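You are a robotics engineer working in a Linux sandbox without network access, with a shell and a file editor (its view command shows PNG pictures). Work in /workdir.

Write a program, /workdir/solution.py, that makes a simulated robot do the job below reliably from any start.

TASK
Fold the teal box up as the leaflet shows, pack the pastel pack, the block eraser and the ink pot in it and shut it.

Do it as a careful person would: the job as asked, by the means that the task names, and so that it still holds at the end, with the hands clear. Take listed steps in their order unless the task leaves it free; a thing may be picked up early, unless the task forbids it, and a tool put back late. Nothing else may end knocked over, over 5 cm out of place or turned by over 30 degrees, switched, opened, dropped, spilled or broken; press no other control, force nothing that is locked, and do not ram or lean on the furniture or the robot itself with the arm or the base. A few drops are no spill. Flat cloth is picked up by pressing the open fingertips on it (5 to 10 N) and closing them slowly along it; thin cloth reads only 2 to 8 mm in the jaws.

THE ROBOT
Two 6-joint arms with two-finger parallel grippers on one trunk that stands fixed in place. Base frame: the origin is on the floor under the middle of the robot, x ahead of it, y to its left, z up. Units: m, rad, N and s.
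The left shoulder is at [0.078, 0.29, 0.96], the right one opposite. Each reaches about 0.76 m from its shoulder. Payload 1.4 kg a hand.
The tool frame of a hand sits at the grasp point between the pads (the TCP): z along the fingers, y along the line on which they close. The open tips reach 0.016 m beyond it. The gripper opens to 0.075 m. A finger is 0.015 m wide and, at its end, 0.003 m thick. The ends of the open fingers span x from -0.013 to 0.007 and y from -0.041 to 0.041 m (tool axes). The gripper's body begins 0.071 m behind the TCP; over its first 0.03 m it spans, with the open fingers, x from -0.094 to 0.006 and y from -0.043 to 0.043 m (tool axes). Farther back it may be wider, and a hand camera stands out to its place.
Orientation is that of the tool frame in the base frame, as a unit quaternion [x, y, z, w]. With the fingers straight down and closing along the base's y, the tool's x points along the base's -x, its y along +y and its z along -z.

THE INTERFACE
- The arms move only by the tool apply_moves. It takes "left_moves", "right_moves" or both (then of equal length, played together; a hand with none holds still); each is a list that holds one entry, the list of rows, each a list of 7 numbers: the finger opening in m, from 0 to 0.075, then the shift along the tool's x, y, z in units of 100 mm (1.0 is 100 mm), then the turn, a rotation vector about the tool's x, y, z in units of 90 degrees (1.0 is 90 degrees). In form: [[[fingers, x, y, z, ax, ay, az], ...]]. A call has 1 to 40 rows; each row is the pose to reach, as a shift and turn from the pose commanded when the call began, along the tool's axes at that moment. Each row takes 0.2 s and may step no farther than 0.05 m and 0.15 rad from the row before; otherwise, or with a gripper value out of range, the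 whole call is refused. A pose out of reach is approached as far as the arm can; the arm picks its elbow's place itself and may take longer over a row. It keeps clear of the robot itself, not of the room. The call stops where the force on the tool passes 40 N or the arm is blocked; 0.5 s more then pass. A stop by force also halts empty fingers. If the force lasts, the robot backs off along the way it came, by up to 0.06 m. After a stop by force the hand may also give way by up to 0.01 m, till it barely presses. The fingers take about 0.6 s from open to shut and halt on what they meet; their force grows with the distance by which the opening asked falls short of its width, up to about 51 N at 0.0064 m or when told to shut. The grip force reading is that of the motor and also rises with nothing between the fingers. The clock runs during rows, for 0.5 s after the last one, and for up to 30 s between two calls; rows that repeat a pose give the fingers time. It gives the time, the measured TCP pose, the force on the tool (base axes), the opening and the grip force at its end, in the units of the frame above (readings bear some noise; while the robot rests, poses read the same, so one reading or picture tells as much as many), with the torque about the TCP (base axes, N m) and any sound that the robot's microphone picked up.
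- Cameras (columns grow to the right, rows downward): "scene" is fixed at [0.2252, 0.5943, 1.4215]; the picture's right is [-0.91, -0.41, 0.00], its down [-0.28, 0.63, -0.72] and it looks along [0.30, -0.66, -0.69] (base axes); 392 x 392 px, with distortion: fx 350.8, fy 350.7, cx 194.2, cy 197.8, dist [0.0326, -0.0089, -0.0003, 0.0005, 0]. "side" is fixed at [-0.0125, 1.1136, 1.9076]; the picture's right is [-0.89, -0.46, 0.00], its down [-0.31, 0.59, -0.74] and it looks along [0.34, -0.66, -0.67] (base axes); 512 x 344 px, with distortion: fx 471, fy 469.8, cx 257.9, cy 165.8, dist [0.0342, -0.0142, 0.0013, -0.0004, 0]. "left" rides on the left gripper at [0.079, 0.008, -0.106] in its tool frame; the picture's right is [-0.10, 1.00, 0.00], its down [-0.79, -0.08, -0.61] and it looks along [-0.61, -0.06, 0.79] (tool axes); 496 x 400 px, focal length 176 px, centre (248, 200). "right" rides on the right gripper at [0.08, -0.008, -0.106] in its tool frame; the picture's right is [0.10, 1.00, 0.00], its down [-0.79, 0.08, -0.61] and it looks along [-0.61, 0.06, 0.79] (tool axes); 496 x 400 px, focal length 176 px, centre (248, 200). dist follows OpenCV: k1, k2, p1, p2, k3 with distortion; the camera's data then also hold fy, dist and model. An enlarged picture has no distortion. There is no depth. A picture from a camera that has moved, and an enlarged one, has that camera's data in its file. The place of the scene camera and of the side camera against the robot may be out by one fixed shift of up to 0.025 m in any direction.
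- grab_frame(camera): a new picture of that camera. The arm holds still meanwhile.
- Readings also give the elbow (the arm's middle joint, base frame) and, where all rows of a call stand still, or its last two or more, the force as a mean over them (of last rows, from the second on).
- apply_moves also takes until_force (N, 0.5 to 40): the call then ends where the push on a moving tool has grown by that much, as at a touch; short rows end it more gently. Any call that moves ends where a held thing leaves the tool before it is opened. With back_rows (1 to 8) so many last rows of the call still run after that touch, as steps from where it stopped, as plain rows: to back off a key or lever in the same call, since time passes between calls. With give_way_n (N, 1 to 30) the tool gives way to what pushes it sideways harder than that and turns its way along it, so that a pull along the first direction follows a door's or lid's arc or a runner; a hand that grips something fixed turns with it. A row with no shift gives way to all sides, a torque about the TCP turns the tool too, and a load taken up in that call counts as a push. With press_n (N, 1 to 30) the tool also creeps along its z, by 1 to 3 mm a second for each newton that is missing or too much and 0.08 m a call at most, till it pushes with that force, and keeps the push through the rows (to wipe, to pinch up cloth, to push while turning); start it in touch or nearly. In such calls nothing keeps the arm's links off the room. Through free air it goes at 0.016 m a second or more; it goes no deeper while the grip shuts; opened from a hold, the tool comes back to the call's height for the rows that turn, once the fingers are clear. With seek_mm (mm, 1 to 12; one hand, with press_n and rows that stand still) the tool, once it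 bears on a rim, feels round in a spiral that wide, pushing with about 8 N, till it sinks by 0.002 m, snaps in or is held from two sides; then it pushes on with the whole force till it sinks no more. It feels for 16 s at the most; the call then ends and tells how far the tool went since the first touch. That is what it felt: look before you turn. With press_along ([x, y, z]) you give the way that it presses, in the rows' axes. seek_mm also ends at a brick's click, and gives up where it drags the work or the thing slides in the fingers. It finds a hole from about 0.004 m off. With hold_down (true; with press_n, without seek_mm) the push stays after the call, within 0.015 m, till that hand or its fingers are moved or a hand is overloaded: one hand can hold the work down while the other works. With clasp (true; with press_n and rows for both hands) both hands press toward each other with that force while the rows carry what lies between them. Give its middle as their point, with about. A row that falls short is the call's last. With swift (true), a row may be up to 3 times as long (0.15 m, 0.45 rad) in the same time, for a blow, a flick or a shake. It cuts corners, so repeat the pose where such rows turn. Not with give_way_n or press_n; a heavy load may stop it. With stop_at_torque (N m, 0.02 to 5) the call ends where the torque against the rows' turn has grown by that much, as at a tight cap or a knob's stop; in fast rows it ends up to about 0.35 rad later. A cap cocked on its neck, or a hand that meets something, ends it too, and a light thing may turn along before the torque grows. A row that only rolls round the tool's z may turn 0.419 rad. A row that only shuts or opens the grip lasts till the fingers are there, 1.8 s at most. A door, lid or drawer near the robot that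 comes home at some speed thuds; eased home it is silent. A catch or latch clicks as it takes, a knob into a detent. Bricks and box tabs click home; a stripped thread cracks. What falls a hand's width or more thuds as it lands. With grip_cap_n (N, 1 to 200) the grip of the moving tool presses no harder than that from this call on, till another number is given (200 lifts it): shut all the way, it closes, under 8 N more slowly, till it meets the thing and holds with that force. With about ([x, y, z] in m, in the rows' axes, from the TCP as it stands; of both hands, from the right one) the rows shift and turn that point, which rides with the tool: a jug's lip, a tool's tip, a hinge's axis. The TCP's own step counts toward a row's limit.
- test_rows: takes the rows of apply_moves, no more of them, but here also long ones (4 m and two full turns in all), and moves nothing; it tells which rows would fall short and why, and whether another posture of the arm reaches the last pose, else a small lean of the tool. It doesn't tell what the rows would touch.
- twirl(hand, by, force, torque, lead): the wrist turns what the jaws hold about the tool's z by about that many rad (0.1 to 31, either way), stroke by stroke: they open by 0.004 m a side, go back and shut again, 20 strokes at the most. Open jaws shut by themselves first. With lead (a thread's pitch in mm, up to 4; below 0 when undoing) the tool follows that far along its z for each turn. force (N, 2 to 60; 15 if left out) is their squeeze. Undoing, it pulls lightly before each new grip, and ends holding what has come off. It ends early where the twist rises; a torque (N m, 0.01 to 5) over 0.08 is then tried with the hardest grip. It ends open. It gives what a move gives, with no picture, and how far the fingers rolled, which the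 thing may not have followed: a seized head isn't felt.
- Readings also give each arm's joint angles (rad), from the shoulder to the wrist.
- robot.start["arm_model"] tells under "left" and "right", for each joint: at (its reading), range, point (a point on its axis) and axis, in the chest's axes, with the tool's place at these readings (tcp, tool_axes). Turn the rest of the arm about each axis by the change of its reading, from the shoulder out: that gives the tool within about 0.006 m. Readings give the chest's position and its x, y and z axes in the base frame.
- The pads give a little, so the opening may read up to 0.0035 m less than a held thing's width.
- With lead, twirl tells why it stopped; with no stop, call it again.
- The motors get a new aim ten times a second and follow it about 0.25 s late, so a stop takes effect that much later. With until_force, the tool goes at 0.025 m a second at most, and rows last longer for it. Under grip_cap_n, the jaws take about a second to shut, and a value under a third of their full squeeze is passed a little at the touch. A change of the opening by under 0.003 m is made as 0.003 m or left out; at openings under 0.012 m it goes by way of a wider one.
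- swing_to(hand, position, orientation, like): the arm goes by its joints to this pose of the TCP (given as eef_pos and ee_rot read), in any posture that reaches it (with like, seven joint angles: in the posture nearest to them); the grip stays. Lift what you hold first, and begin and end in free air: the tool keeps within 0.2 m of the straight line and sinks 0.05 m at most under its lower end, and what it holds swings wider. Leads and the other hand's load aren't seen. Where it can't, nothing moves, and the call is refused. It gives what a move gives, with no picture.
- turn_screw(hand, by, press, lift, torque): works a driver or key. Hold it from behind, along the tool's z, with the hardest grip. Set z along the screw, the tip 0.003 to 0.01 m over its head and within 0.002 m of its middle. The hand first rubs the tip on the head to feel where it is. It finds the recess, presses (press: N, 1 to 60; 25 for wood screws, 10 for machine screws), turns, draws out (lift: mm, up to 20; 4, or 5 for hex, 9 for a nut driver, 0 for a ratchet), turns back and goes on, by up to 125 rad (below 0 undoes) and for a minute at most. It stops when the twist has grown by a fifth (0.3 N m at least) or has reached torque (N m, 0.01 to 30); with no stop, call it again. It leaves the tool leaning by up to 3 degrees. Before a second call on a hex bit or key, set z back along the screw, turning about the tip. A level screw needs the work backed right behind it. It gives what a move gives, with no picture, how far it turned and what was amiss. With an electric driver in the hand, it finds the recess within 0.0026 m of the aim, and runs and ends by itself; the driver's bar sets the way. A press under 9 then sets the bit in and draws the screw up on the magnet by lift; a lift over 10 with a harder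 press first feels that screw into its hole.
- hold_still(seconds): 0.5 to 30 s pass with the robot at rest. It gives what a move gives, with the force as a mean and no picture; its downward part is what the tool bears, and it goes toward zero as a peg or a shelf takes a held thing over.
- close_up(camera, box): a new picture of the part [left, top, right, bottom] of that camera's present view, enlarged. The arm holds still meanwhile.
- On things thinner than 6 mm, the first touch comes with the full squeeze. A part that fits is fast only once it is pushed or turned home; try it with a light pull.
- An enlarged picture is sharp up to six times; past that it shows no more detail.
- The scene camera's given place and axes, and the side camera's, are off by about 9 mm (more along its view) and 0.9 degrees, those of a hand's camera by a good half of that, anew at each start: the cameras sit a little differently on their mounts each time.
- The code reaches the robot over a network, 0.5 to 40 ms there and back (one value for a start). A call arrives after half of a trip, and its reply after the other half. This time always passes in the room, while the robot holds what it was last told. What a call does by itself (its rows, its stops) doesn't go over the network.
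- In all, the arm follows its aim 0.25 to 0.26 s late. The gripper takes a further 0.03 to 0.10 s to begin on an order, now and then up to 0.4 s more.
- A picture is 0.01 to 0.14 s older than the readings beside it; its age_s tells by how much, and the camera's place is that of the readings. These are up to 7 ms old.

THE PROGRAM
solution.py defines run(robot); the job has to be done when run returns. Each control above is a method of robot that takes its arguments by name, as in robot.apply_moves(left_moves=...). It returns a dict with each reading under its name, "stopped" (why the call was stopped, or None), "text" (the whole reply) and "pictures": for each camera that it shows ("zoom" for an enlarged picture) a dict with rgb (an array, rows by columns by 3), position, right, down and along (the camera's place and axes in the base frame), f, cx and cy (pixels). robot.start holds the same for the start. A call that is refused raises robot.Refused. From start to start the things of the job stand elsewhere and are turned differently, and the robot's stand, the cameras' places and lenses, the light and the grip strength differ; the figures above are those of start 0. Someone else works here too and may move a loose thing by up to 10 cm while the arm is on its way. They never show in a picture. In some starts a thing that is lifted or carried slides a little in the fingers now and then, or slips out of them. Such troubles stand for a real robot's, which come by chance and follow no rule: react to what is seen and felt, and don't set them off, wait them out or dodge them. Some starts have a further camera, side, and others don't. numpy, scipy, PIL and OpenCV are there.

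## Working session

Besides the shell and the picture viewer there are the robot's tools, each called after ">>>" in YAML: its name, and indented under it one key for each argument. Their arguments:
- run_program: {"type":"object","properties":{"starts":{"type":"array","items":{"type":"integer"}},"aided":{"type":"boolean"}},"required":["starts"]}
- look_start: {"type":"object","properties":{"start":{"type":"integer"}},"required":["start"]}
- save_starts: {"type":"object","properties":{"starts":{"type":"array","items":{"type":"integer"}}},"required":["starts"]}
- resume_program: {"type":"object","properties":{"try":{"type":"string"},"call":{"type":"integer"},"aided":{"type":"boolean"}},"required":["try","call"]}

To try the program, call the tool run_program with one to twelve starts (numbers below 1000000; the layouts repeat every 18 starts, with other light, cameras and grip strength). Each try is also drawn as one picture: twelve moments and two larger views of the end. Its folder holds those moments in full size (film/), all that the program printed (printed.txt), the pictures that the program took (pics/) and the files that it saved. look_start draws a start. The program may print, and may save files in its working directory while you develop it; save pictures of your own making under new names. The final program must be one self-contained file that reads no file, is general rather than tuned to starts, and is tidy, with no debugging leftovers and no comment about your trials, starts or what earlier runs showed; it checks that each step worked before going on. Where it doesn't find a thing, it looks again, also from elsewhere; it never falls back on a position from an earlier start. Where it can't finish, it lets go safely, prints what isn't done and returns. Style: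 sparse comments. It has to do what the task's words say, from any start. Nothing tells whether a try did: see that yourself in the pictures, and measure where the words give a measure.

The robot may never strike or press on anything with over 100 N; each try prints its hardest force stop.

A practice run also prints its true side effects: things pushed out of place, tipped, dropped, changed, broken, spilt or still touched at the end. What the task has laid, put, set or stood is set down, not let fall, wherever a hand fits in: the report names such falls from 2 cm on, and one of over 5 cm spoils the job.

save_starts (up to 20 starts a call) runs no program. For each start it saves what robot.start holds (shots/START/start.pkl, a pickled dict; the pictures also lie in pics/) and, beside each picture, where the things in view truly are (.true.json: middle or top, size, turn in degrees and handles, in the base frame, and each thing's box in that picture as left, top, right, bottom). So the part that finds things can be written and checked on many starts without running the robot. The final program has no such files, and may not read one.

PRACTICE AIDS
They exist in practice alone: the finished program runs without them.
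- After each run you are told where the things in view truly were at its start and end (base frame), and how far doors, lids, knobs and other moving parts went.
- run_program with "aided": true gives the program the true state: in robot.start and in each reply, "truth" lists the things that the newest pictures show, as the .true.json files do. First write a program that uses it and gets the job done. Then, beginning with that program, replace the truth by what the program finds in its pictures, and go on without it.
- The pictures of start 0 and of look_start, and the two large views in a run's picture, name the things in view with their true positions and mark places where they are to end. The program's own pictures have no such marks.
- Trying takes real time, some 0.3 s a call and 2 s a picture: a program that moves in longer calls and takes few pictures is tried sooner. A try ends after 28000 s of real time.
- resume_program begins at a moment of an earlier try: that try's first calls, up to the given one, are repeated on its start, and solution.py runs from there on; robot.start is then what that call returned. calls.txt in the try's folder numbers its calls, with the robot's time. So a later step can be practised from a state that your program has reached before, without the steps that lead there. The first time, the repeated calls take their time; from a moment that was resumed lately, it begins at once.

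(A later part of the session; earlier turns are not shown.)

```bash
cd /workdir && sed -n 1,470p src/e_job.py
```

```text
# ---------------------------------------------------------------- the job

ROLL = ['front', 'top', 'inner']
LOCKED = ROLL + [side + part for side in SIDES.values() for part in ('side', 'front ear')]
# The lid's fold at which its flap hangs clear above the front wall.
AJAR = 64
# The middle of the crease, the panel's width, and how far to bend it so that it stays about upright.
PANELS = dict(side=(0, 0.1015, 0.0435, 131), wing=(0.162, 0.097, 0.0345, 155))


def outward(step, low, high):
    return sorted(range(low, high + 1, step), key=abs)


def aloof(places, points):
    """How far, seen from above, each place is from the nearest point."""
    return KDTree(points[:, :2]).query(places[..., :2])[0]


def reared(degrees):
    """Tips the flat blank about its front edge."""
    R, edge = turn(V, -degrees), -0.157 * U
    return frame(R, edge - R @ edge)


class Hinge:
    """Places round a crease, by angle from the flat panel and radius."""

    def __init__(self, pivot, axis, out):
        self.pivot, self.axis, self.out = pivot, axis, out

    def radial(self, angle):
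        return turn(self.axis, angle) @ self.out

    def at(self, angle, radius):
        return self.pivot + radius * self.radial(angle)

    def polar(self, p):
        arm = p - self.pivot
        return wrap(bearing(arm @ self.out, arm @ self.radial(90)) - 90) + 90, norm(np.cross(arm, self.axis))


class Job(Cell):

    def begin(self):
        """Finds the fingertips, the blank and what lies round it; looks from other places if need be."""
        self.anchor(self.hands[-1], self.hands[-1].parked())
        for hand in self.hands.values():
            self.calibrate(hand)
        for x, y in (0.3, 0.15), (0.35, 0.17), (0.3, 0.24), (0.4, 0.14):
            for hand in self.hands.values():
                self.anchor(hand, hand.overhead(x, hand.side * y))
            views = {hand: self.picture(hand.name) for hand in self.hands.values()}
            if any(self.search(hand, view) for hand, view in views.items()):
                break
        else:
            raise Trouble('the blank was not found')
        fit = self.fit(self.hands[-1], views[self.hands[-1]])
        if fit['share'] > 0.5:
            self.accept(fit)
        self.chart(views)
        for hand, thing in itertools.product(views, self.things):
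            self.spot(hand, views[hand], thing)
        for hand in views:
            self.anchor(hand, hand.parked())

    def let_go(self):
        """Sets down what a hand holds and takes both hands away."""
        hands = sorted(self.hands.values(), key=lambda hand: norm(hand.push))
        for hand in hands:
            with suppress(Trouble):
                if hand.adrift:
                    self.anchor(hand, hand.q)
                elif norm(hand.at - hand.goal[0]) > 0.015:
                    hand.go(dict(EASE, q=hand.q))
        for hand in hands:
            if hand.grip is not None and hand.opening > 0.024:
                with suppress(Trouble):
                    hand.go(*hand.toward(hand.goal[0] * [1, 1, 0] + 0.004 * UP, 0.006), until_force=12)
            if norm(hand.aim - hand.parked()) > 0.3:
                self.withdraw(hand, hand.opening + 0.01, 0.03)
                hand.park()

    def survey(self):
        """Finds the box anew from high above."""
        self.let_go()
        for name in self.leeway.keys() - self.unsure.keys():
            self.expect(name, self.angle(name), max(0, self.angle(name) - 25), self.angle(name) + 10)
        for s, x, y in (1, 0.3, 0.15), (-1, 0.32, -0.05), (1, 0.4, 0.2):
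            hand = self.hands[s]
            hand.go(dict(q=hand.overhead(x, y), gap=0.075))
            found = self.search(hand, self.picture(hand.name))
            hand.park()
            if found:
                return
        raise Trouble('the box was not found')

    def achieve(self, what, done, step, tries=10):
        """Repeats a step until the box shows that it worked."""
        self.setbacks, lost = 0, False
        for self.attempt in range(tries + 1):
            try:
                if lost:
                    self.survey()
                lost = False
                if done():
                    return
                if self.attempt < tries:
                    step()
            except (Trouble, ValueError) as trouble:
                print(f'Setback while trying to {what}: {trouble}.')
                say('!! %s: %s' % (what, trouble))  #D
                self.setbacks, lost = self.setbacks + 1, True
        raise Trouble('could not ' + what)

    def angle(self, name):
        return self.angles.get(name, 0)

    @property
    def ahead(self):
        """1 where the lid points away from the robot, else -1."""
        return 1 if np.cos(self.state[3]) > 0 else -1

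    @property
    def middle(self):
        """Where along a side to work: at its middle, unless that is too near the robot."""
        return self.ahead * np.clip(0.31 - self.state[0], 0, 0.035)

    def facing(self, pitch=0, yaw=0):
        """Fingers down and square to the box, then rolled by yaw and tipped away from the robot by pitch."""
        return turn(V, -pitch * self.ahead) @ turn(UP, yaw + 90 * (1 - self.ahead)) @ DOWN

    def hold(self, hand, spot, away, push, yaw=0, pitches=outward(5, -15, 45)):
        """Presses the box down at a spot with shut fingertips, leaning out of the other hand's way."""
        if norm(hand.push - push) < 1 and norm(hand.at - spot) < 0.015:
            return
        self.hands[-hand.side].park()
        hand.finger = 0
        options = (turn(np.cross(UP, away), 22) @ self.facing(pitch, yaw) for pitch in pitches)
        R = first(R for R in options if hand.reaches([(spot + 0.025 * UP, R), (spot, R)], margin=0.2))
        hand.go(*hand.route(spot + 0.025 * UP, R, 0))
        hand.settle(0.003)
        self.look(hand)
        hand.go(dict(p=spot, R=R, pace=0.012), dict(push=push * UP), dict(push=push))
        say('hold', hand)  #D
        if norm(hand.at - spot) > 0.02:
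            raise Trouble('the box gave way under the hand')

    def pry(self, hand, hinge, thrust):
        """Bears on a flat panel's edge and lifts it by friction, a few degrees at a time."""
        (angle, edge), force = hinge.polar(hand.at), 3
        to = angle
        for _ in range(12):
            to, before, e = max(to, angle + 11), angle, hinge.radial(angle + 3)
            hand.go(dict(p=hinge.at(to, edge), push=force * np.cross(hinge.axis, e) - thrust * e, rows=3))
            angle, radius = hinge.polar(hand.at)
            D.trace.append('%.0f/%.0f/%.0f' % (angle, (radius - edge) * 1e3, D.ang.get(D.name, 0)))  #D
            if abs(radius - edge) > 0.005 or angle > 42:
                return
            force += 1.2 * (angle < before + 4)

    def sweep(self, hand, hinge, radius, course, force):
        """Leads a fingertip round a hinge through these angles, against a panel's face."""
        for to in course:
            for _ in range(4):
                bias, start = hand.catch_up(), hinge.polar(hand.goal[0])[0]
                hand.go(*(dict(p=hinge.at(a, radius), bias=bias, push=force * np.cross(hinge.axis, hinge.radial(a)))
                          for a in np.linspace(start, to, int(abs(to - start) / 4) + 2)[1:]))
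                if hinge.polar(hand.at)[0] > to - (2 if to == course[-1] else 7):
                    break

    def fold_up(self, s, part):
        """Lifts a flat side or wing by its edge; once it stands off the table, gets under it and bends it well over."""
        name, out = SIDES[s] + part, s * V
        worker, holder = self.hands[s * self.ahead], self.hands[-s * self.ahead]
        (u, v, width, last), now = PANELS[part], self.angle(name)
        u = u or self.middle
        hinge, radius = Hinge(vec(u, s * v, HALF), s * U, out), width - 0.0105
        thrust = 11.5 if now >= 7 else 15.5 + self.attempt % 4
        if part == 'wing' and name in self.deepest and now > 60:
            last = min(self.deepest[name] + 3 + max(0, 90 - now), last + 13)
        self.hold(holder, vec(u, -s * 0.045, 2 * HALF), -out, (thrust - 6.5) * out - 21 * UP)
        worker.finger = worker.side
        places = [hinge.at(*place) for place in ((0, 0.06), (45, 0.085), (150, 0.035), (90, 0.06))]
        options = (turn(hinge.axis, -10 if now < 7 else -20) @ self.facing(pitch, worker.side * np.clip(pitch, -5, 5))
                   for pitch in outward(3, -15, 48))
        R = first(R for R in options if worker.reaches([(p, R) for p in places], 0.04, 0.2))
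        log('lift', name, 'pitch %.0f' % np.degrees(np.arcsin(R[0, 2])))  #D
        if now < 7:
            edge = hinge.at(0, width) - HALF * UP
            worker.go(*worker.route(edge + 0.01 * out + 0.02 * UP, R, 0.04, worker.side))
            worker.settle()
            self.look(worker)
            self.expect(name, 12, 0, 110)
            worker.go(dict(p=edge + 0.008 * out, R=R, pace=0.01), dict(push=-5 * UP, rows=2),
                      dict(p=edge - 0.004 * out, pace=0.004), dict(push=-5 * UP - thrust * out, rows=3),
                      dict(push=-thrust * out))
            say('edge', worker); D.name, D.trace = name, []  #D
            self.pry(worker, hinge, thrust)
            log('pry', *D.trace)  #D
            worker.go(dict(push=ZERO), dict(EASE, p=edge + 0.007 * out + 0.055 * UP, pace=0.01))
        else:
            start = max(0, now - 35)
            self.expect(name, 0.6 * last, 0, 115)
            worker.go(*worker.route(hinge.at(0, width + 0.016) + 0.04 * UP, R, 0.04, worker.side),
                      dict(p=hinge.at(start, width + 0.013), push=-2 * UP * (start == 0), pace=0.015),
                      dict(p=hinge.at(start, radius + 0.003), pace=0.006), dict(push=-2.5 * out))
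            self.sweep(worker, hinge, radius, [a for a in (35, 75, 110, last - 6, last) if a > start + 15], 2.5)
            say('over', worker)  #D
            self.deepest[name] = last
            self.call('hold_still', seconds=12)
            worker.go(EASE, dict(p=hinge.at(70, 0.06), pace=0.01))
        self.look(holder)
        if now >= 7 and abs(self.angle(name) - 0.6 * last) > 7:
            self.expect(name, 0.6 * last, 0, 115)
            self.look(worker)

    def grasp(self, name, spot, along, flip, tilt, angles):
        """The pose of fingertips that reach along a panel to a spot on it, one on each face."""
        T = self.blank.frames({**self.angles, **angles})[name]
        y, z = flip * T[:3, 2], T[:3, :3] @ along
        return apply(T, spot), np.c_[np.cross(y, z), y, z] @ turn(V, tilt)

    def straddle(self, hand, pose, gap, depth=0.035):
        """Brings the open fingers over a panel's edge. pose() gives their place from the newest estimate."""
        hand.go(*hand.route(*backed(pose(), depth), gap))
        hand.settle()
        self.look(hand)
        hand.go(*trail([backed(pose(), depth), pose()], pace=0.012))
        hand.settle()

    def withdraw(self, hand, gap=0.025, depth=0.04):
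        hand.go(*hand.release(gap), *hand.toward(backed(hand.goal, depth)[0], 0.015), grip_cap_n=200)

    def seize(self, hand, name, spot, course=lambda p, R: (), angles=None):
        """Grips a side at a spot, in such a way that the hand can go on along a course."""
        def pose(flip, tilt):
            return self.grasp(name, spot, -np.sign(spot[1]) * V, flip, tilt, angles or {})

        self.hands[-hand.side].park()
        hand.finger = 0
        way = first((flip, tilt) for tilt in outward(6, -36, 30) for flip in SIDES if hand.reaches(
            [backed(pose(flip, tilt)), pose(flip, tilt), *course(*pose(flip, tilt))], margin=0.11))
        self.straddle(hand, lambda: pose(*way), 0.04)
        hand.go(dict(gap=0.003, grip=0, rows=5))
        if hand.opening < 0.001:
            raise Trouble(f'the {name} was missed')

    def carry(self, hand, s, u, places, angles=None):
        """Slides the box by a side through places: x, y, yaw, and how far it rears up on its front edge."""
        def course(p, R):
            for x, y, yaw, rear in places:
                there = self.box(vec(x, y, self.state[2] + 0.002, np.radians(yaw)))
                T = np.linalg.inv(self.box()) @ there @ reared(rear)
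                yield apply(T, p), T[:3, :3] @ R

        name = SIDES[s] + 'side'
        self.seize(hand, name, vec(u, s * 0.127, 0), course, angles)
        p, R, _ = hand.place(hand.q, 0)
        hand.go(*trail(course(p, R), pace=0.015))
        hand.settle()
        say('carried', hand)  #D
        T = self.box() @ frame(*hand.place(hand.q, 0)[1::-1]) @ np.linalg.inv(frame(R, p))
        self.state[[0, 1, 3]] = *T[:2, 3], np.radians(bearing(*T[:2, 0]))
        self.unsettle(0.005, 2)
        if name in self.leeway:
            self.expect(name, self.angle(name), 55, 100)
        self.withdraw(hand)
        self.look(hand)

    def finger_room(self, s, part):
        u, v, width, _ = PANELS[part]
        return lattice(u + self.ahead * vec(-0.01, 0.015, 0.04), [s * (v + width + 0.022)], [0])

    def choose_place(self, x, y, yaw, front, wanted=None, rear=0):
        """A place near this one where the box and the wanted points have room, and how much worse its present one is.
        The table has to bear the box from front on."""
        cloud = apply(reared(rear), self.blank.cloud(self.angles)[::5])
        cloud = cloud[cloud[:, 2] < 0.06]

        def cost(place):
            T = self.mapped(vec(*place[:2], self.state[2], np.radians(place[2])))
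            lack = max(0, 0.012 - self.room(apply(T, cloud)).min()) + max(0, self.edge - T[0, 3] - front)
            lack += 0 if wanted is None else max(0, 0.012 - self.room(apply(T, wanted), 0.025).min())
            lack += 0.3 * max(0, 0.04 - self.clearance(apply(T, cloud)).min())
            return abs(place - vec(x, y, yaw)) @ vec(1, 0.3, 0.0025) + 4 * (place[1] - y) ** 2 + 3 * lack

        best = min(lattice(x + np.arange(-5, 10) / 100, np.arange(2, 20) / 100, yaw + vec(0, -6, 6)), key=cost)
        return best, cost(vec(*self.state[:2], yaw + wrap(np.degrees(self.state[3]) - yaw))) - cost(best)

    def berth(self, x, y, front, wanted=None, yaw=None):
        """Slides the box by a side to where the next step goes well."""
        x, yaw = x + (0, 0.008, -0.01)[self.setbacks % 3], yaw or 87 * (1 - self.ahead)
        for _ in range(2):
            place, gain = self.choose_place(x, y, yaw, front, wanted)
            if gain < (0.012 if self.setbacks else 0.02):
                return
            log('berth', mm(place[:2]), place[2], 'gain %.3f' % gain)  #D
            s = self.ahead if self.angle(SIDES[self.ahead] + 'side') > 60 else -self.ahead
            self.carry(self.hands[s * self.ahead], s, self.middle, [(*place, 0)])

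    def turn_round(self):
        """Rears the box up on its front edge and swings the lid away from the robot, over the things to be packed."""
        self.berth(0.41, 0.11, -0.03, yaw=207)
        start, last = np.degrees(self.state[3]) % 360, self.choose_place(0.34, 0.11, 360, -0.03)[0]
        yaws = range(345, int(start) + 10, -15)
        swing = [(*self.choose_place(x, 0.11, yaw, -0.03, rear=13)[0], 13)
                 for x, yaw in zip(np.interp(yaws, (225, 265, 320), (0.405, 0.36, last[0])), yaws)]
        log('swing', *(mm(p[:2]) + '/%d' % p[2] for p in swing[::-1]), mm(last[:2]))  #D
        places = [(*self.state[:2], start, 5), *swing[::-1], (*last, 11), (*last, 0)]
        self.carry(self.hands[1], 1, 0.04, places, {'left side': 97})

    def fold_ear(self, s, e):
        """One stroke: takes an ear loosely between the fingers and rolls it in."""
        side, name = SIDES[s] + 'side', SIDES[s] + ('front ear' if e < 0 else 'back ear')
        worker, now = self.hands[s * self.ahead], self.angle(name)
        self.hold(self.hands[-s * self.ahead], vec(-0.01, -s * 0.045, 2 * HALF), -s * V, -20 * UP)
        worker.finger = 0

        def pose(angle, slope, flip, tilt):
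            depth = 0.126 - 0.004 * (angle - now) / 150
            spot = vec(e * (0.09 if flip * s * e < 0 else 0.097), s * depth, 0)
            return self.grasp(name, spot, -s * V, flip, tilt, {side: slope, name: angle})

        def start(course, way):
            return pose(now, self.angles[side], *way[1:])[0], pose(course[0], *way)[1]

        def plans():
            for last, tilt in itertools.product((150, 125, 100, 75, 55), (0, -12, 12, -24, 24)):
                for lead, flip in itertools.product((0, 20, 40), SIDES):
                    course, way = np.linspace(now + lead, last, 7), (80, flip, tilt)
                    poses = [backed(start(course, way)), start(course, way)] + [pose(a, *way) for a in course]
                    if last >= min(now * 1.8 + 15, 150) and worker.reaches(poses, margin=0.14):
                        yield course, way

        course, way = first(plans())
        log('plan', name, ints(course[[0, -1]]), way)  #D
        self.straddle(worker, lambda: start(course, way), 0.036)
        self.expect(name, 0.57 * course[-1], 0, 120)
        self.expect(side, 79, 60, 95)
        self.unsettle(0.003, 2)
        worker.go(*trail([pose(course[0], *way)], gap=0.0045, rows=5),
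                  *trail((pose(a, *way) for a in course[1:]), pace=0.008))
        say('rolled', worker)  #D
        self.call('hold_still', seconds=8 if course[-1] > 140 else 1)
        back = np.linspace(course[-1], max(course[0], self.angles[name]), 4)[1:]
        worker.go(*trail((pose(a, *way) for a in back), pace=0.01))
        self.withdraw(worker, 0.02)
        self.look(worker)

    def rock(self):
        """Breaks the front crease: tips the box by a side so that the table bends it."""
        hinge = -0.064 * U

        def pose(s, tilt, angle=0, slide=0):
            p, R = self.grasp(SIDES[s] + 'side', vec(-0.012, s * 0.121, 0), -s * V, -s, tilt, {})
            tip = turn(V, -angle)
            return hinge + tip @ (p - hinge) + (slide * U + 0.003 * UP) * angle / 60, tip @ R

        def plans():
            for last, s, slide, tilt in itertools.product((62, 54, 46), (-1, 1), (0.03, 0.06, 0.09, 0.12), (8, 0)):
                hand, course = self.hands[s], np.linspace(0, last, 6)
                hand.finger = 0
                if hand.reaches([backed(pose(s, tilt))] + [pose(s, tilt, a, slide) for a in course], margin=0.14):
                    yield hand, (s, tilt), course, slide

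        self.let_go()
        hand, way, course, slide = first(plans())
        log('plan rock', way, course[-1], slide)  #D
        self.straddle(hand, lambda: pose(*way), 0.03)
        hand.go(dict(gap=0.003, grip=0, rows=3))
        stops = trail((pose(*way, a, slide) for a in course), pace=0.01)
        self.expect('front', 0.45 * course[-1], 0, 60)
        self.unsettle(0.005, 2)
        hand.go(*stops[1:])
        say('rocked', hand)  #D
        self.call('hold_still', seconds=5)
        hand.go(*stops[-2::-1])
        self.withdraw(hand)
        self.look(hand)

    def clamp(self):
        """Holds the box by its right side, which then stands upright as a stop for the front wall."""
        hand, push = self.hands[-1], 2.5 * V - 15 * UP

        def pose(tilt):
            return self.grasp('right side', vec(0.012, -0.121, 0), V, 1, tilt, {'right side': 90})

        if norm(hand.push - push) > 1:
            self.hands[1].park()
            hand.finger = 0
            tilt = first(t for t in (0, -10, -20) if hand.reaches([backed(pose(t)), pose(t)], margin=0.14))
            self.straddle(hand, lambda: pose(tilt), 0.045)
            hand.go(dict(gap=0.003, grip=0, rows=4), dict(push=push))
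            self.angles['right side'], self.leeway['right side'] = 90, 6
            self.unsettle(0.003, 1)
            say('clamp', hand)  #D
            if norm(hand.at - hand.goal[0]) > 0.012 or hand.opening < 0.001:
                raise Trouble('the side was missed')

    def shove(self, hand, points, force, slack=0.004, **more):
        """Leads the working point along a path against a force, and leans harder while it trails."""
        path = np.array([hand.goal[0], *points])
        ways = np.diff(path, axis=0) / (norm(np.diff(path, axis=0))[:, None] + 1e-9)
        bias = hand.catch_up(gain=0.5)
        hand.go(*(dict(p=p, push=force * way, bias=bias, pace=0.008, **more) for p, way in zip(points, ways)))
        for _ in range(3):
            say('  shove', hand) if D.verbose else 0  #D
            if (path[-1] - hand.at) @ ways[-1] < slack:
                return True
            if norm(path[-1] - hand.at) > 0.022:
                raise Trouble('the hand is held back')
            hand.go(dict(bias=hand.catch_up(), push=hand.push + ways[-1]))
        return (path[-1] - hand.at) @ ways[-1] < 2 * slack

    def rim(self, **angles):
        """Where a finger bears on the inner wall's outer face."""
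        return apply(self.blank.frames({**self.angles, **angles})['inner'], vec(-0.146, 0.06, -HALF))

    def front_axes(self, lean):
        return turn(V, lean) @ turn(U, -16) @ self.facing(0, -90)

    def push_front(self, finger, gap):
        """Gets one finger of the left hand before the slanting front wall and pushes it upright."""
        hand, blade = self.hands[1], 0.004 * (finger > 0)
        self.clamp()
        out, hand.finger = turn(V, max(0, sum(map(self.angle, ROLL)) - 90)) @ -U, finger
        options = map(self.front_axes, range(0, 37, 4))
        R = first(R for R in options if hand.reaches([(self.rim() + 0.018 * out, R)], gap))
        log('plan front', '%.0f' % np.degrees(np.arcsin(R[0, 2])))  #D
        hand.go(*hand.route(self.rim() + 0.018 * out + 0.03 * UP, R, gap, finger))
        hand.settle()
        self.look(hand)
        path = [self.rim(front=a) + blade * out for a in np.linspace(self.angle('front'), 90, 6)]
        self.expect('front', 50, 0, 95)
        hand.go(dict(p=path[0] + 0.016 * out, R=R, pace=0.012), dict(p=path[0] + 0.006 * out, pace=0.006))
        self.shove(hand, path[1:3], 2.5)
        self.shove(hand, path[3:], 2.5, R=self.front_axes(0))

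    def raise_front(self):
        hand = self.hands[1]
        self.push_front(-1, 0.06)
        self.call('hold_still', seconds=4)
        hand.go(dict(EASE, p=self.rim(front=55), pace=0.01), dict(p=self.rim(front=55) + 0.03 * UP, pace=0.01))
        self.look(hand)

    def gather_front(self):
        """Rights a half rolled front wall that has sprung back, with the near finger; the far one ends above it."""
        def face(angle, off=0):
            return apply(self.blank.frames({'front': angle})['front'], vec(-0.09, 0.06, -HALF - off))

        hand, R = self.hands[1], self.front_axes(-28)
        self.clamp()
        hand.go(*hand.route(face(self.angle('front'), 0.035) + 0.04 * UP, R, 0.075, -1))
        hand.settle()
        self.look(hand)
        now = self.angle('front')
        self.expect('front', 50, 0, 95)
        hand.go(dict(p=face(now, 0.022) + 0.01 * UP, R=R, pace=0.012), dict(p=face(now, 0.006), pace=0.006))
        self.shove(hand, [face(angle) for angle in np.linspace(now, 88, 4)[1:]], 3.5)
        hand.go(dict(gap=0.04, rows=5))
        say('gathered', hand)  #D
        hand.finger = 1

    def roll_front(self):
        """Rolls the inner wall over the ears with the far finger and pinches it shut, low down so that it slides."""
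        hand = self.hands[1]
        if self.angle('top') + self.angle('inner') > 80:
            self.gather_front()
            stages = [(90, 22, 7, 0.04)]
```

```bash
cd /workdir && sed -n 471,968p src/e_job.py
```

```text
        else:
            self.push_front(1, 0)
            stages = [(15, 10, 6, 0), (45, 8, 5, 0.04), (80, 8, 4, 0.065), (90, 22, 8, 0.06)]
            stages = [stage for stage in stages if sum(stage[:2]) > self.angle('top') + self.angle('inner')]
        self.expect('top', 50, 0, 60)
        self.expect('inner', 55, 0, 68)
        for top, inner, force, gap in stages + [(90, 45, 7, 0.036)]:
            self.shove(hand, [self.rim(front=90, top=top, inner=inner) - 0.003 * U], force, gap=gap)
            say('roll %d %d' % (top, inner), hand) if D.verbose else 0  #D
        if hand.at[2] > 0.034:
            raise Trouble('the inner wall does not go down')
        hand.go(dict(EASE, p=vec(-0.041, 0.06, 0.012), R=self.front_axes(0), gap=0.028, pace=0.004, push=-2 * UP))
        for _ in range(3):
            say('low', hand)  #D
            hand.go(dict(EASE, p=vec(-0.047, 0.06, 0.007), gap=0.02, grip=None, pace=0.004),
                    dict(p=vec(-0.056, 0.06, 0.008), gap=0.0094, grip=0, rows=4), dict(rows=4))
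            say('pinch', hand)  #D
            if hand.opening < 0.0115:
                break
        self.lock_front(hand, self.hands[-1])

    def lock_front(self, hand, other):
        """One hand keeps the fold shut, the other presses its tabs into the floor."""
        clicks = self.clicks
        hand.go(dict(push=-3 * UP, rows=4), grip_cap_n=8)
        self.withdraw(other, 0.02, 0.045)
        for u in -0.061, -0.065, -0.057, -0.071:
            spot = vec(u, -0.07, 0.048)
            over = dict(p=spot + 0.02 * UP, R=turn(U, 18) @ self.facing(), gap=0, pace=0.02)
            other.go(over)
            self.peek(other, dict(dict.fromkeys(LOCKED, 89), top=72, inner=108))
            other.go(over)
            other.settle(0.002)
            other.go(dict(p=spot, pace=0.005))
            for force in 6, 20:
                if other.at[2] > 0.035:
                    other.go(dict(push=-force * UP), dict(rows=2))
            say('press', other, hand)  #D
            if other.at[2] > 0.032:
                hand.go(dict(gap=0.014, grip=None, rows=4), dict(gap=0.0094, grip=0, rows=5), grip_cap_n=200)
                say('again', other, hand)  #D
            other.go(EASE, dict(p=spot + 0.025 * UP))
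            if self.clicks >= clicks + 2:
                break
        hand.finger = 0
        other.park()
        self.unsettle(0.004, 2)
        self.withdraw(hand, 0.07, 0.09)
        if self.clicks > clicks:
            self.locked()
        self.expect('front', self.angle('front'), 35, 93)
        self.look(hand)
        if self.angle('front') > 83:
            self.locked()

    def locked(self):
        for name in LOCKED:
            self.angles[name] = 89.3
            self.leeway.pop(name, None)
            self.unsure.pop(name, None)

    def fold_front(self):
        if self.angle('front') < 20:
            self.berth(0.38, 0.11, -0.145)
            self.rock()
            return
        if self.hands[-1].grip is None:
            self.berth(0.385, 0.11, -0.075)
        if sum(map(self.angle, ROLL)) < 42:
            self.raise_front()
        else:
            self.roll_front()

    def pin_down(self):
        self.hold(self.hands[-1], vec(-0.012, -0.058, 2 * HALF), -V, -20 * UP, 90, (17, 25, 10))

    def raise_back(self):
        """Lifts the lid by its left wing, held so lightly that it turns between the fingers."""
        hand, course = self.hands[1], np.linspace(self.angle('back'), 94, 8)

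        def pose(angle, pitch):
            T = self.blank.frames({**self.angles, 'back': angle, 'left wing': 90})['left wing']
            return apply(T, vec(0.165, 0.113, 0)), self.facing(pitch)

        def poses(start, end):
            return [pose(*step) for step in zip(course, np.linspace(start, end, 8))]

        self.pin_down()
        hand.finger = 0
        way = first(way for way in itertools.product((5, 15, 25), (56, 50, 44, 38, 32))
                    if hand.reaches([backed(poses(*way)[0])] + poses(*way), margin=0.14))
        log('plan back', way)  #D
        self.straddle(hand, lambda: poses(*way)[0], 0.036)
        hand.go(dict(gap=0.003, grip=0, rows=6), grip_cap_n=10)
        self.expect('back', 45, 0, 65)
        self.expect('left wing', 92, 75, 110)
        self.unsettle(0.005, 2)
        stops = trail(poses(*way), pace=0.012)
        hand.go(*(dict(stop, push=2 * turn(V, -angle) @ UP) for stop, angle in zip(stops[1:], course[1:])))
        say('raised', hand)  #D
        self.call('hold_still', seconds=12)
        hand.go(*(dict(stop, push=ZERO) for stop, angle in zip(stops[::-1], course[::-1]) if angle > 50))
        self.withdraw(hand, 0.036)
        self.look(hand)

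    def fold_flap(self):
        """Takes the flap between the fingers and rolls it in while the lid sinks and the box slides back."""
        hand, now, last = self.hands[1], self.angle('flap'), 120

        def pose(tilt, back, lid, flap, slide=0):
            depth = 0.233 + 0.006 * np.clip((flap - 90) / 60, 0, 1)
            p, R = self.grasp('flap', vec(depth, 0.015, 0), -U, -1, tilt, dict(back=back, lid=lid, flap=flap))
            return p + slide * U, R

        def start(tilt, lead):
            back, lid = self.angle('back'), self.angle('lid')
            return pose(tilt, back, lid, self.angle('flap'))[0], pose(tilt, back, lid, now + lead)[1]

        def course(lead, slide):
            return np.linspace((self.angle('back'), self.angle('lid'), now + lead, 0), (12, 0, last, slide), 8)

        def plans():
            for margin, lead, tilt in itertools.product((0.25, 0.12), range(0, 56, 4), (-12, -25)):
                poses = [backed(start(tilt, lead)), start(tilt, lead)]
                if hand.reaches(poses, margin=margin):
                    for slide in 0, 0.03, 0.06:
                        if hand.reaches(poses + [pose(tilt, *a) for a in course(lead, slide)], margin=0.12):
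                            yield tilt, lead, slide

        self.hands[-1].park()
        hand.finger = 0
        tilt, lead, slide = first(plans())
        log('plan flap', tilt, lead, last, slide)  #D
        self.straddle(hand, lambda: start(tilt, lead), 0.065)
        poses = [pose(tilt, *a) for a in course(lead, slide)]
        self.expect('back', 30, 0, 70)
        self.expect('lid', 8, 0, 40)
        self.expect('flap', 0.52 * last, 0, 110)
        say('straddled', hand)  #D
        hand.go(dict(gap=0.004, rows=8, push=-2 * UP))
        say('forked', hand)  #D
        for part in poses[:3], poses[3:6], poses[6:]:
            hand.go(*trail(part, pace=0.01))
            say('rolled', hand)  #D
        self.call('hold_still', seconds=12)
        springing = np.linspace((12, 0, last), (30, 0, 0.52 * last), 4)
        hand.go(*trail((pose(tilt, *a, slide) for a in springing), pace=0.012))
        self.withdraw(hand, 0.03, 0.06)
        self.state[:3] = apply(self.box(), slide * U)
        self.unsettle(0.015, 3)
        self.look(hand)

    def glance(self, hand, thing):
        """Looks for a thing, and at the box and the other things too where they show."""
        view, _ = self.peek(hand)
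        thing.forget()
        for other in self.things:
            self.spot(hand, view, other, 0.42 if other is thing else 0.72)
        return thing.pose is not None

    def find(self, thing):
        for s, x, y in (-1, 0.33, -0.12), (-1, 0.42, -0.18), (-1, 0.3, 0.07), (1, 0.3, 0.15), (1, 0.42, 0.22):
            hand = self.hands[s]
            self.hands[-s].park()
            hand.go(*hand.leave(), dict(q=hand.overhead(x, y), gap=0.075))
            if self.glance(hand, thing):
                return
        raise Trouble(f'the {thing.name} was not found')

    def hindrances(self, thing):
        points = np.vstack([self.blank.cloud(self.angles), self.blank.surface(self.angles)] + [
            other.top(self.lies(other)) for other in self.things if other is not thing and other.pose is not None])
        return points[points[:, 2] > 0.008]

    def drops(self, thing, points, grip):
        """The roomiest places in the box near a thing's own, with the hand's yaw and the room left to the fingers."""
        (pitch, start, width), slot, drops = grip, thing.slot[:3, 3], []
        waiting = [other for other in self.things if other is not thing and not other.packed]
        kept = np.vstack([UP + U] + [other.top(other.slot) for other in waiting])
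        places = lattice(np.linspace(-0.027, 0.037, 9), np.linspace(-0.063, 0.063, 19), [0.005])
        places = places[aloof(places, points) > thing.size[0] / 2 + 0.005]
        for place, end in itertools.product(sorted(places, key=lambda p: norm(p - slot))[:45], range(-30, 140, 15)):
            T = frame(turn(UP, end - start) @ self.lies(thing)[:3, :3], place)
            gap = thing.gap(T, points).min()
            if gap > 0.005 and thing.fits(T):
                room = spare(points, (place, turn(UP, end) @ self.facing(pitch)), width + 0.01)
                merit = min(gap, 0.012) + min(room, 0.006) + 0.6 * min(thing.gap(T, kept).min(), 0.01)
                drops.append((merit - 0.3 * norm(place - slot) - 2e-5 * abs(end - 75), place, end, room))
        return [drop[1:] for drop in sorted(drops, key=lambda drop: -drop[0])[:60]]

    def carries(self, hand, thing):
        """Ways to lift a thing into the box: the hand's poses and the width gripped."""
        T, points = self.lies(thing), self.hindrances(thing)
        here = T[:3, 3] + 0.002 * UP
        grips = [(pitch, wrap(bearing(*T[:2, 0]) + 90 * k - 45) + 45, thing.size[1 - k % 2])
                 for pitch in outward(4, -28, 40) for k in range(4)
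                 if thing.size[1 - k % 2] < 0.06 and not thing.tilted]
        grips.sort(key=lambda g: abs(g[0]) + 0.1 * abs(g[1] - 45) + 600 * g[2])
        for need, (pitch, start, width) in itertools.product((0.005, 0, -0.003), grips):
            pick = here, turn(UP, start) @ self.facing(pitch)
            cramped = spare(points, pick, width + 0.018) < max(need, 0)
            if cramped or not hand.reaches([raised(pick, 0.06), pick], margin=0.14):
                continue
            for there, end, room in self.drops(thing, points, (pitch, start, width)):
                corner = vec(there[0], here[1], here[2])
                stations = (here, start), ((here + corner) / 2, (start + end) / 2), (corner, end), (there, end)
                over = [(p + 0.055 * UP, turn(UP, a) @ self.facing(pitch)) for p, a in stations]
                poses = [pick, *over, (there, over[-1][1])]
                if room > need and hand.solve(*over[-1], margin=0.14) is not None and min(
                        spare(points, pose, width + 0.01) for pose in over) > need and hand.reaches(poses, margin=0.14):
                    log('  drop', mm([room]))  #D
                    yield poses, width

    def fetches(self, hand, thing):
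        """Ways to slide a thing to a handier place: gripped if it is tall, else under the shut fingertips."""
        here, points, back = self.lies(thing)[:3, 3], self.hindrances(thing), np.linalg.inv(self.mapped())
        shoulder, tall = apply(back, hand.chain.point[0]), int(thing.size[2] > 0.025)
        handy = np.arange(max(self.edge + 0.06, 0.3), 0.55, 0.015), np.arange(-0.3, 0.05, 0.015)
        places = apply(back, lattice(*handy, [0])) * [1, 1, 0]
        paths = np.linspace(here, places, 16)
        room = np.minimum(self.room(apply(self.mapped(), paths), but=thing), aloof(paths, points))
        free = room.min(0) >= min(norm(thing.size[:2]) / 2, room[0, 0] - 0.003)
        merit = room[-1].clip(max=0.06) - 0.3 * abs(norm((places - shoulder)[:, :2]) - 0.4) - 0.1 * norm(places - here)
        heading, own = bearing(*(here - shoulder)[:2]), bearing(*self.lies(thing)[:2, 0])
        swings = sorted((0, -15, 15), key=lambda swing: tall * abs(wrap(heading + swing - own, 90)))
        ends = [places[i] for i in np.argsort(-merit) if free[i] and norm(places[i] - here) > 0.025][:40:4]
        holds = [(0.016, 0.008, thing.size[0]), (0.006, 0.016, thing.size[0])] * tall + [(0, thing.size[2], 0)]
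        for (depth, height, width), end, pitch, swing in itertools.product(holds, ends, outward(3, -36, 63), swings):
            for roll in [0] if width else (-90, 90, 0):
                R = turn(UP, heading + swing) @ self.facing(pitch, roll)
                poses = [(p + R[:, 2] * [depth, depth, 0] + height * UP, R) for p in np.linspace(here, end, 17)]
                way = [raised(poses[0], 0.025), *poses[::8], raised(poses[-1], 0.025)]
                if hand.solve(*poses[0], margin=0.08) is not None and all(
                        spare(points, pose, 2 * width) > 0.006 for pose in poses) and hand.reaches(way, margin=0.08):
                    yield poses[::8], width

    def nudges(self, hand, thing):
        """Ways to drag a thing that fell badly under the shut fingertips: over onto its face, or off the walls."""
        T, points = self.lies(thing), self.hindrances(thing)
        corners = apply(T, thing.corners)
        spot = corners[corners[:, 2] > corners[:, 2].max() - 0.002].mean(0)
        if thing.tilted:
            way = T[:3, 2] * [1, 1, 0] / norm(T[:2, 2])
            way = max(way, -way, key=lambda way: aloof(np.linspace(0.02 * way, 0.05 * way, 4) + spot, points).min())
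            end = vec(*(spot + 0.045 * way)[:2], thing.size[2] + 0.008)
            strokes = [(spot + d * way - max(d, 0) / 2 * UP, spot + 0.024 * way - 0.006 * UP, end)
                       for d in (-0.003, 0.003, 0.009)]
        else:
            shifts = sorted(lattice(*[np.linspace(-0.03, 0.03, 11)] * 2, [0]), key=norm)[1:]
            strokes = [np.linspace(spot, spot + shift * (1 + 0.026 / norm(shift)), 3) + 2 * HALF * UP
                       for shift in shifts for there in [frame(np.eye(3), shift) @ T]
                       if thing.fits(there, -0.002) and thing.gap(there, points).min() > 0][:3]
        for stroke, pitch, yaw in itertools.product(strokes, outward(8, -24, 40), outward(30, -60, 120)):
            poses = [(p, turn(UP, yaw) @ self.facing(pitch)) for p in stroke]
            if min(spare(points, pose, 0) for pose in poses) > 0.002 and hand.reaches([raised(poses[0], 0.04), *poses]):
                yield poses, 0

    def handlings(self, hand, thing):
        drags = self.nudges if thing.packed or thing.tilted else self.fetches
        return itertools.chain(self.carries(hand, thing), drags(hand, thing))

    def lower_in(self, hand, over, put):
        """Whether the box shows below and the held thing comes down on its floor."""
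        if self.peek(hand)[1] < 0.45:
            return False
        hand.go(*trail([over]))
        hand.settle(0.002)
        hand.go(*trail([put], pace=0.008), dict(push=-2 * UP, rows=2))
        return hand.at[2] < put[0][2] + 0.0085

    def transfer(self, hand, thing, poses, width):
        def held():
            return width == 0 or -0.006 < hand.opening - width < 0.016

        pick, *way, put = poses
        fetching = len(way) == 1
        gap = 0 if width == 0 else 0.07 if fetching else min(width + 0.022, 0.075)
        top = apply(self.lies(thing), thing.corners)[:, 2].max()
        hand.go(*trail([raised(pick, top + 0.008 - pick[0][2])], gap=gap, pace=0.012))
        hand.settle(0.002)
        hand.go(*trail([pick], pace=0.008), dict(push=-(4 if width == 0 else 1.5 * (not fetching)) * UP, rows=2))
        thing.forget()
        if width:
            hand.go(dict(gap=width, grip=0, rows=9), grip_cap_n=8)
        say('took', hand)  #D
        if fetching and held():
            hand.go(*trail([*way, put], pace=0.01))
        elif held():
            D.drop(hand, thing, way)  #D
            hand.go(dict(push=ZERO), *trail(way[:1], pace=0.015), *trail(way[1:], pace=0.025))
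            say('over', hand)  #D
            if held() and not self.lower_in(hand, way[-1], put) and held():
                hand.go(dict(push=ZERO), *trail(way[::-1], pace=0.02), *trail([pick], pace=0.008))
                for other in self.things:
                    other.forget()
                raise Trouble(f'the {thing.name} found no place in the box')
        say('put', hand)  #D
        thing.upset = not held() if width else thing.upset
        p, gap = hand.goal[0], gap if fetching else max(width, hand.opening) + 0.012
        hand.go(dict(gap=gap, grip=None, rows=4), grip_cap_n=200)
        hand.go(EASE, *hand.toward(p + (0.025 if fetching else 0.055) * UP, 0.012))
        hand.go(*hand.leave(), dict(gap=0.075))
        self.glance(hand, thing)

    def take(self, hand, thing):
        """Goes above a thing until a look from there bears the plan out, and then moves it."""
        other, poses = self.hands[-hand.side], None
        if thing.packed and not any(self.carries(hand, thing)):
            self.seize(other, SIDES[other.side] + 'side', vec(0, other.side * 0.127, 0))
        else:
            other.park()
        for looks in range(4):
            before, (poses, width) = poses, first(self.handlings(hand, thing))
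            log('plan', thing.name, len(poses), mm([width]), *('%.0f/%.0f' % (bearing(*R[:2, 1]) - 90, np.degrees(np.arccos(-R[2, 2]))) for _, R in (poses[0], poses[-1])), mm(poses[-1][0][:2]))  #D
            p, R = poses[0]
            near = before and norm(p - before[0][0]) < 0.025 and norm(R[:, 2] - before[0][1][:, 2]) < 0.5
            if not near or norm(rotvec(R.T @ before[0][1])) > 0.5:
                hand.go(*hand.route(p + (hand.above(p, R, 0, None)[0] - p) * 0.4, R, 0.075))
            if near or looks == 3:
                return self.transfer(hand, thing, poses, width)
            hand.settle()
            if not self.glance(hand, thing) or thing.stowed:
                return

    def pack(self):
        """Takes the next thing to a good place in the box, or at least nearer."""
        loose = [thing for thing in self.things if not thing.stowed]
        for hand in self.hands.values():
            hand.finger = 0
        for thing in loose:
            if thing.pose is None:
                return self.find(thing)
            if thing.packed and (self.attempt > 7 or not any(self.handlings(self.hands[-1], thing))):
                thing.stowed = True
                return
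        beside = [thing.pose[1, 3] for thing in loose if not thing.packed and thing.pose[1, 3] < self.state[1]]
        y = max(beside + [-0.05]) + 0.15 + 0.03 * (self.setbacks % 3)
        self.berth(0.365, y, -0.047, lattice([0, 0.1], [-0.125], [0]))
        pairs = itertools.product((self.hands[-1], self.hands[1]), loose)
        self.take(*first(pair for pair in pairs if any(self.handlings(*pair))))

    def lid_pose(self, back, lid, least=0):
        """The shut fingers' edge on the lid's corner, so aslant that it keeps the box down; at last their tip on it."""
        T = self.blank.frames({'back': back, 'lid': lid})['lid']
        pitch = np.interp(back + lid, (50, 90, 130, 142, 159, 180), (least, 36, 48, 48, 25, 10))
        R = turn(V, -pitch) @ turn(U, -np.interp(lid, (15, 40), (25, 38))) @ self.facing()
        down = R[:, 2] / norm(R[::2, 2])
        down = down if back + lid < 90 + pitch else down[1] * V - T[:3, 0]
        return apply(T, vec(0.2265, 0.013, -HALF)) + 0.028 * down - 0.006 * R[:, 0], R

    def lower_lid(self):
        """The left hand pulls the lid over until the flap hangs above the front wall; the right one stops the box."""
        hand, helper = self.hands[1], self.hands[-1]
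        R, stop = turn(V, -27) @ turn(U, 38) @ self.facing(0, 90), vec(-0.071, -0.028, 0.033)

        def pose(total, least=0):
            return self.lid_pose(min(90, total - lid), max(lid, total - 90), least)

        def ways():
            for least in range(0, 36, 3):
                poses = [pose(total, least) for total in np.linspace(back + lid, max(90, back + lid), 8)]
                behind = poses[0][0] - 0.028 * poses[0][1][:, 0], poses[0][1]
                if hand.reaches([backed(behind, 0.05), behind] + poses):
                    yield [backed(behind, 0.05), behind] + poses

        hand.finger = 0
        self.let_go()
        back, lid = self.angle('back'), self.angle('lid')
        hand.go(*hand.route(*first(ways())[0], 0))
        helper.go(*helper.route(stop + vec(-0.008, 0, 0.03), R, 0))
        self.look(helper)
        helper.go(dict(p=stop - 0.006 * U, R=R, pace=0.01), dict(p=stop))
        helper.settle(0.002)
        back, lid = self.angle('back'), self.angle('lid')
        stops = trail(first(ways()), pace=0.008)
        self.expect('back', 90, 25, 92)
        self.expect('lid', AJAR, 0, 98)
        hand.go(*stops[:2], dict(stops[2], pace=0.005, push=-U), *stops[3:])
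        for p, R in (pose(total) for total in (102, 114, 126) if total > back + lid + 4):
            self.shove(hand, [p], 2, R=R)
            say('lid', hand, helper)  #D
        rest = [pose(total) for total in (138, 148, 153) if total > back + lid]
        hand.go(*trail(rest, pace=0.006, bias=np.zeros(6), push=-1.5 * UP))
        for _ in range(4):
            lack = 500 * (hand.at - self.lid_pose(90, AJAR)[0]) @ turn(V, 90 - AJAR)[:, 2]
            say('69 felt %.0f' % (AJAR - lack), hand, helper)  #D
            if abs(lack) < 3:
                return
            hand.go(dict(p=hand.goal[0] - 0.0016 * np.clip(lack, -8, 8) * UP))
        if abs(lack) > 7:
            raise Trouble('the lid does not come down')

    def cage(self, lid, pitch, gap, lift=0):
        """A stop for the right hand: its far finger on the lid, the near one before the flap."""
        R = turn(V, -pitch) @ turn(U, 33) @ self.facing(0, 90)
        spot = apply(self.blank.frames({'back': 90, 'lid': lid})['lid'], vec(0.205, -0.055, -HALF))
        return dict(p=spot - 0.006 * R[:, 0] + lift * UP, R=R, gap=gap, pace=0.005)

    def tuck_flap(self):
        """The right hand takes the lid over and squeezes the flap in, against the left one behind the box."""
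        hand, prop = self.hands[-1], self.hands[1]
        hand.finger, behind = -1, vec(0.0715, -0.04, 0.028)
        p = hand.goal[0]
        hand.go(dict(p=p - 0.01 * U), dict(p=p + vec(-0.015, -0.01, 0.095), pace=0.012),
                dict(self.cage(AJAR, 10, 0.06, 0.038), pace=0.01), self.cage(AJAR, 10, 0.06, 0.015))
        hand.settle(0.002)
        say('over', hand)  #D
        hand.go(dict(self.cage(AJAR, 10, 0.06), push=-1.2 * UP))
        p = prop.goal[0]
        prop.go(dict(EASE, p=p + 0.025 * UP, pace=0.008),
                dict(p=behind + vec(0.012, 0, 0.06), R=turn(U, -35) @ self.facing()),
                dict(p=behind + 0.012 * U, pace=0.015), dict(p=behind, pace=0.004))
        prop.settle(0.002)
        for force in 4.5, 5.5:
            hand.go(dict(bias=hand.catch_up()))
            say('caged', hand, prop)  #D
            hand.go(dict(self.cage(AJAR, 12, 0.038), rows=4))
            self.play({hand: [dict(self.cage(AJAR, 36, 0.025), push=3 * U - 1.5 * UP, rows=8),
                              dict(push=force * U - 1.5 * UP, rows=4)],
                       prop: [dict(push=-3 * U), dict(push=-force * U)]})
            say('tucked', hand, prop)  #D
            hand.go(dict(self.cage(75, 36, 0.024), push=hand.push - UP, pace=0.004))
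            say('in', hand, prop)  #D
            self.play({hand: [dict(self.cage(78, 12, 0.024), push=-3 * UP, rows=6)], prop: [EASE]})
            say('upright', hand, prop)  #D
            hand.go(dict(self.cage(90, 0, 0.027), push=-2 * UP, rows=3))
            say('press', hand, prop)  #D
            if hand.at[2] < 0.067:
                hand.go(dict(push=-4 * UP))
                break
            hand.go(dict(EASE, gap=0.06, rows=3), dict(self.cage(AJAR - 2, 10, 0.06), push=-UP))
        prop.go(dict(p=behind + 0.012 * U), dict(p=behind + vec(0.02, 0, 0.07)))
        prop.park()
        self.call('hold_still', seconds=4)
        say('held', hand)  #D
        p = hand.goal[0]
        hand.go(dict(EASE, rows=3), dict(p=p + 0.02 * UP, pace=0.004), dict(p=p + vec(-0.02, 0, 0.12), pace=0.012))

    def closure(self):
        """180 when the lid is level."""
        return self.angle('back') + self.angle('lid')

    def shut(self):
        """Tucks the lid in, or presses it home where its flap already holds it."""
        if self.closure() > 166:
            self.hold(self.hands[-1], vec(-0.037, 0, 0.05), -V, -min(5 + self.attempt, 10) * UP)
            self.call('hold_still', seconds=4)
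        else:
            self.berth(0.36, 0.1, -0.047)
            self.lower_lid()
            self.tuck_flap()
        self.hands[-1].park()
        self.expect('back', 87, 25, 92)
        self.expect('lid', 92, 0, 98)
        self.expect('flap', 87, 25, 92)
        self.unsettle(0.015, 6)
        hand = self.hands[1]
        hand.go(dict(q=hand.overhead(0.3, self.state[1] + 0.1), gap=0.075))
        self.look(hand)

    def fold_side(self, s):
        if self.angle(SIDES[-s] + 'side') > 60:
            self.berth(0.36 if self.ahead > 0 else 0.43, 0.11, -0.03, self.finger_room(s, 'side'))
        self.fold_up(s, 'side')

    def fold_wing(self, s):
        self.berth(0.312, 0.09, 0.005, self.finger_room(s, 'wing'))
        self.fold_up(s, 'wing')

    def steps(self):
        """What is to be done, how to tell that it is, and a step toward it."""
        def past(name, least):
            return lambda: self.angle(name) > least

        def packed(count):
            return lambda: sum(thing.stowed for thing in self.things) >= count

        def berthed(step, *place):
            return lambda: (self.berth(*place), step())

        def cramped(s):
            room = self.room(apply(self.mapped(), self.finger_room(s, 'side')), 0.025).min()
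            return max(0, 0.005 - room), -s * self.ahead

        for s in sorted(SIDES, key=cramped):
            yield f'fold up the {SIDES[s]}side', past(SIDES[s] + 'side', 66), partial(self.fold_side, s)
        yield 'turn the lid away', lambda: self.ahead > 0, self.turn_round
        for s, (e, ear) in itertools.product((-1, 1), ((1, 'back ear'), (-1, 'front ear'))):
            yield (f'fold in the {SIDES[s]}{ear}', past(SIDES[s] + ear, 76),
                   berthed(partial(self.fold_ear, s, e), 0.365, 0.11, -0.03))
        yield 'roll in the front wall', lambda: min(map(self.angle, ROLL)) > 83, self.fold_front
        for s in SIDES:
            yield f'fold in the {SIDES[s]}wing', past(SIDES[s] + 'wing', 87.5), partial(self.fold_wing, s)
        yield 'raise the back wall', past('back', 28), berthed(self.raise_back, 0.32, 0.1, -0.05)
        yield 'fold in the flap', past('flap', 48), berthed(self.fold_flap, 0.318, 0.1, 0)
        for count in 1, 2, 3:
            yield 'pack the things', packed(count), self.pack
        yield 'shut the lid', lambda: self.closure() > 176, self.shut
```

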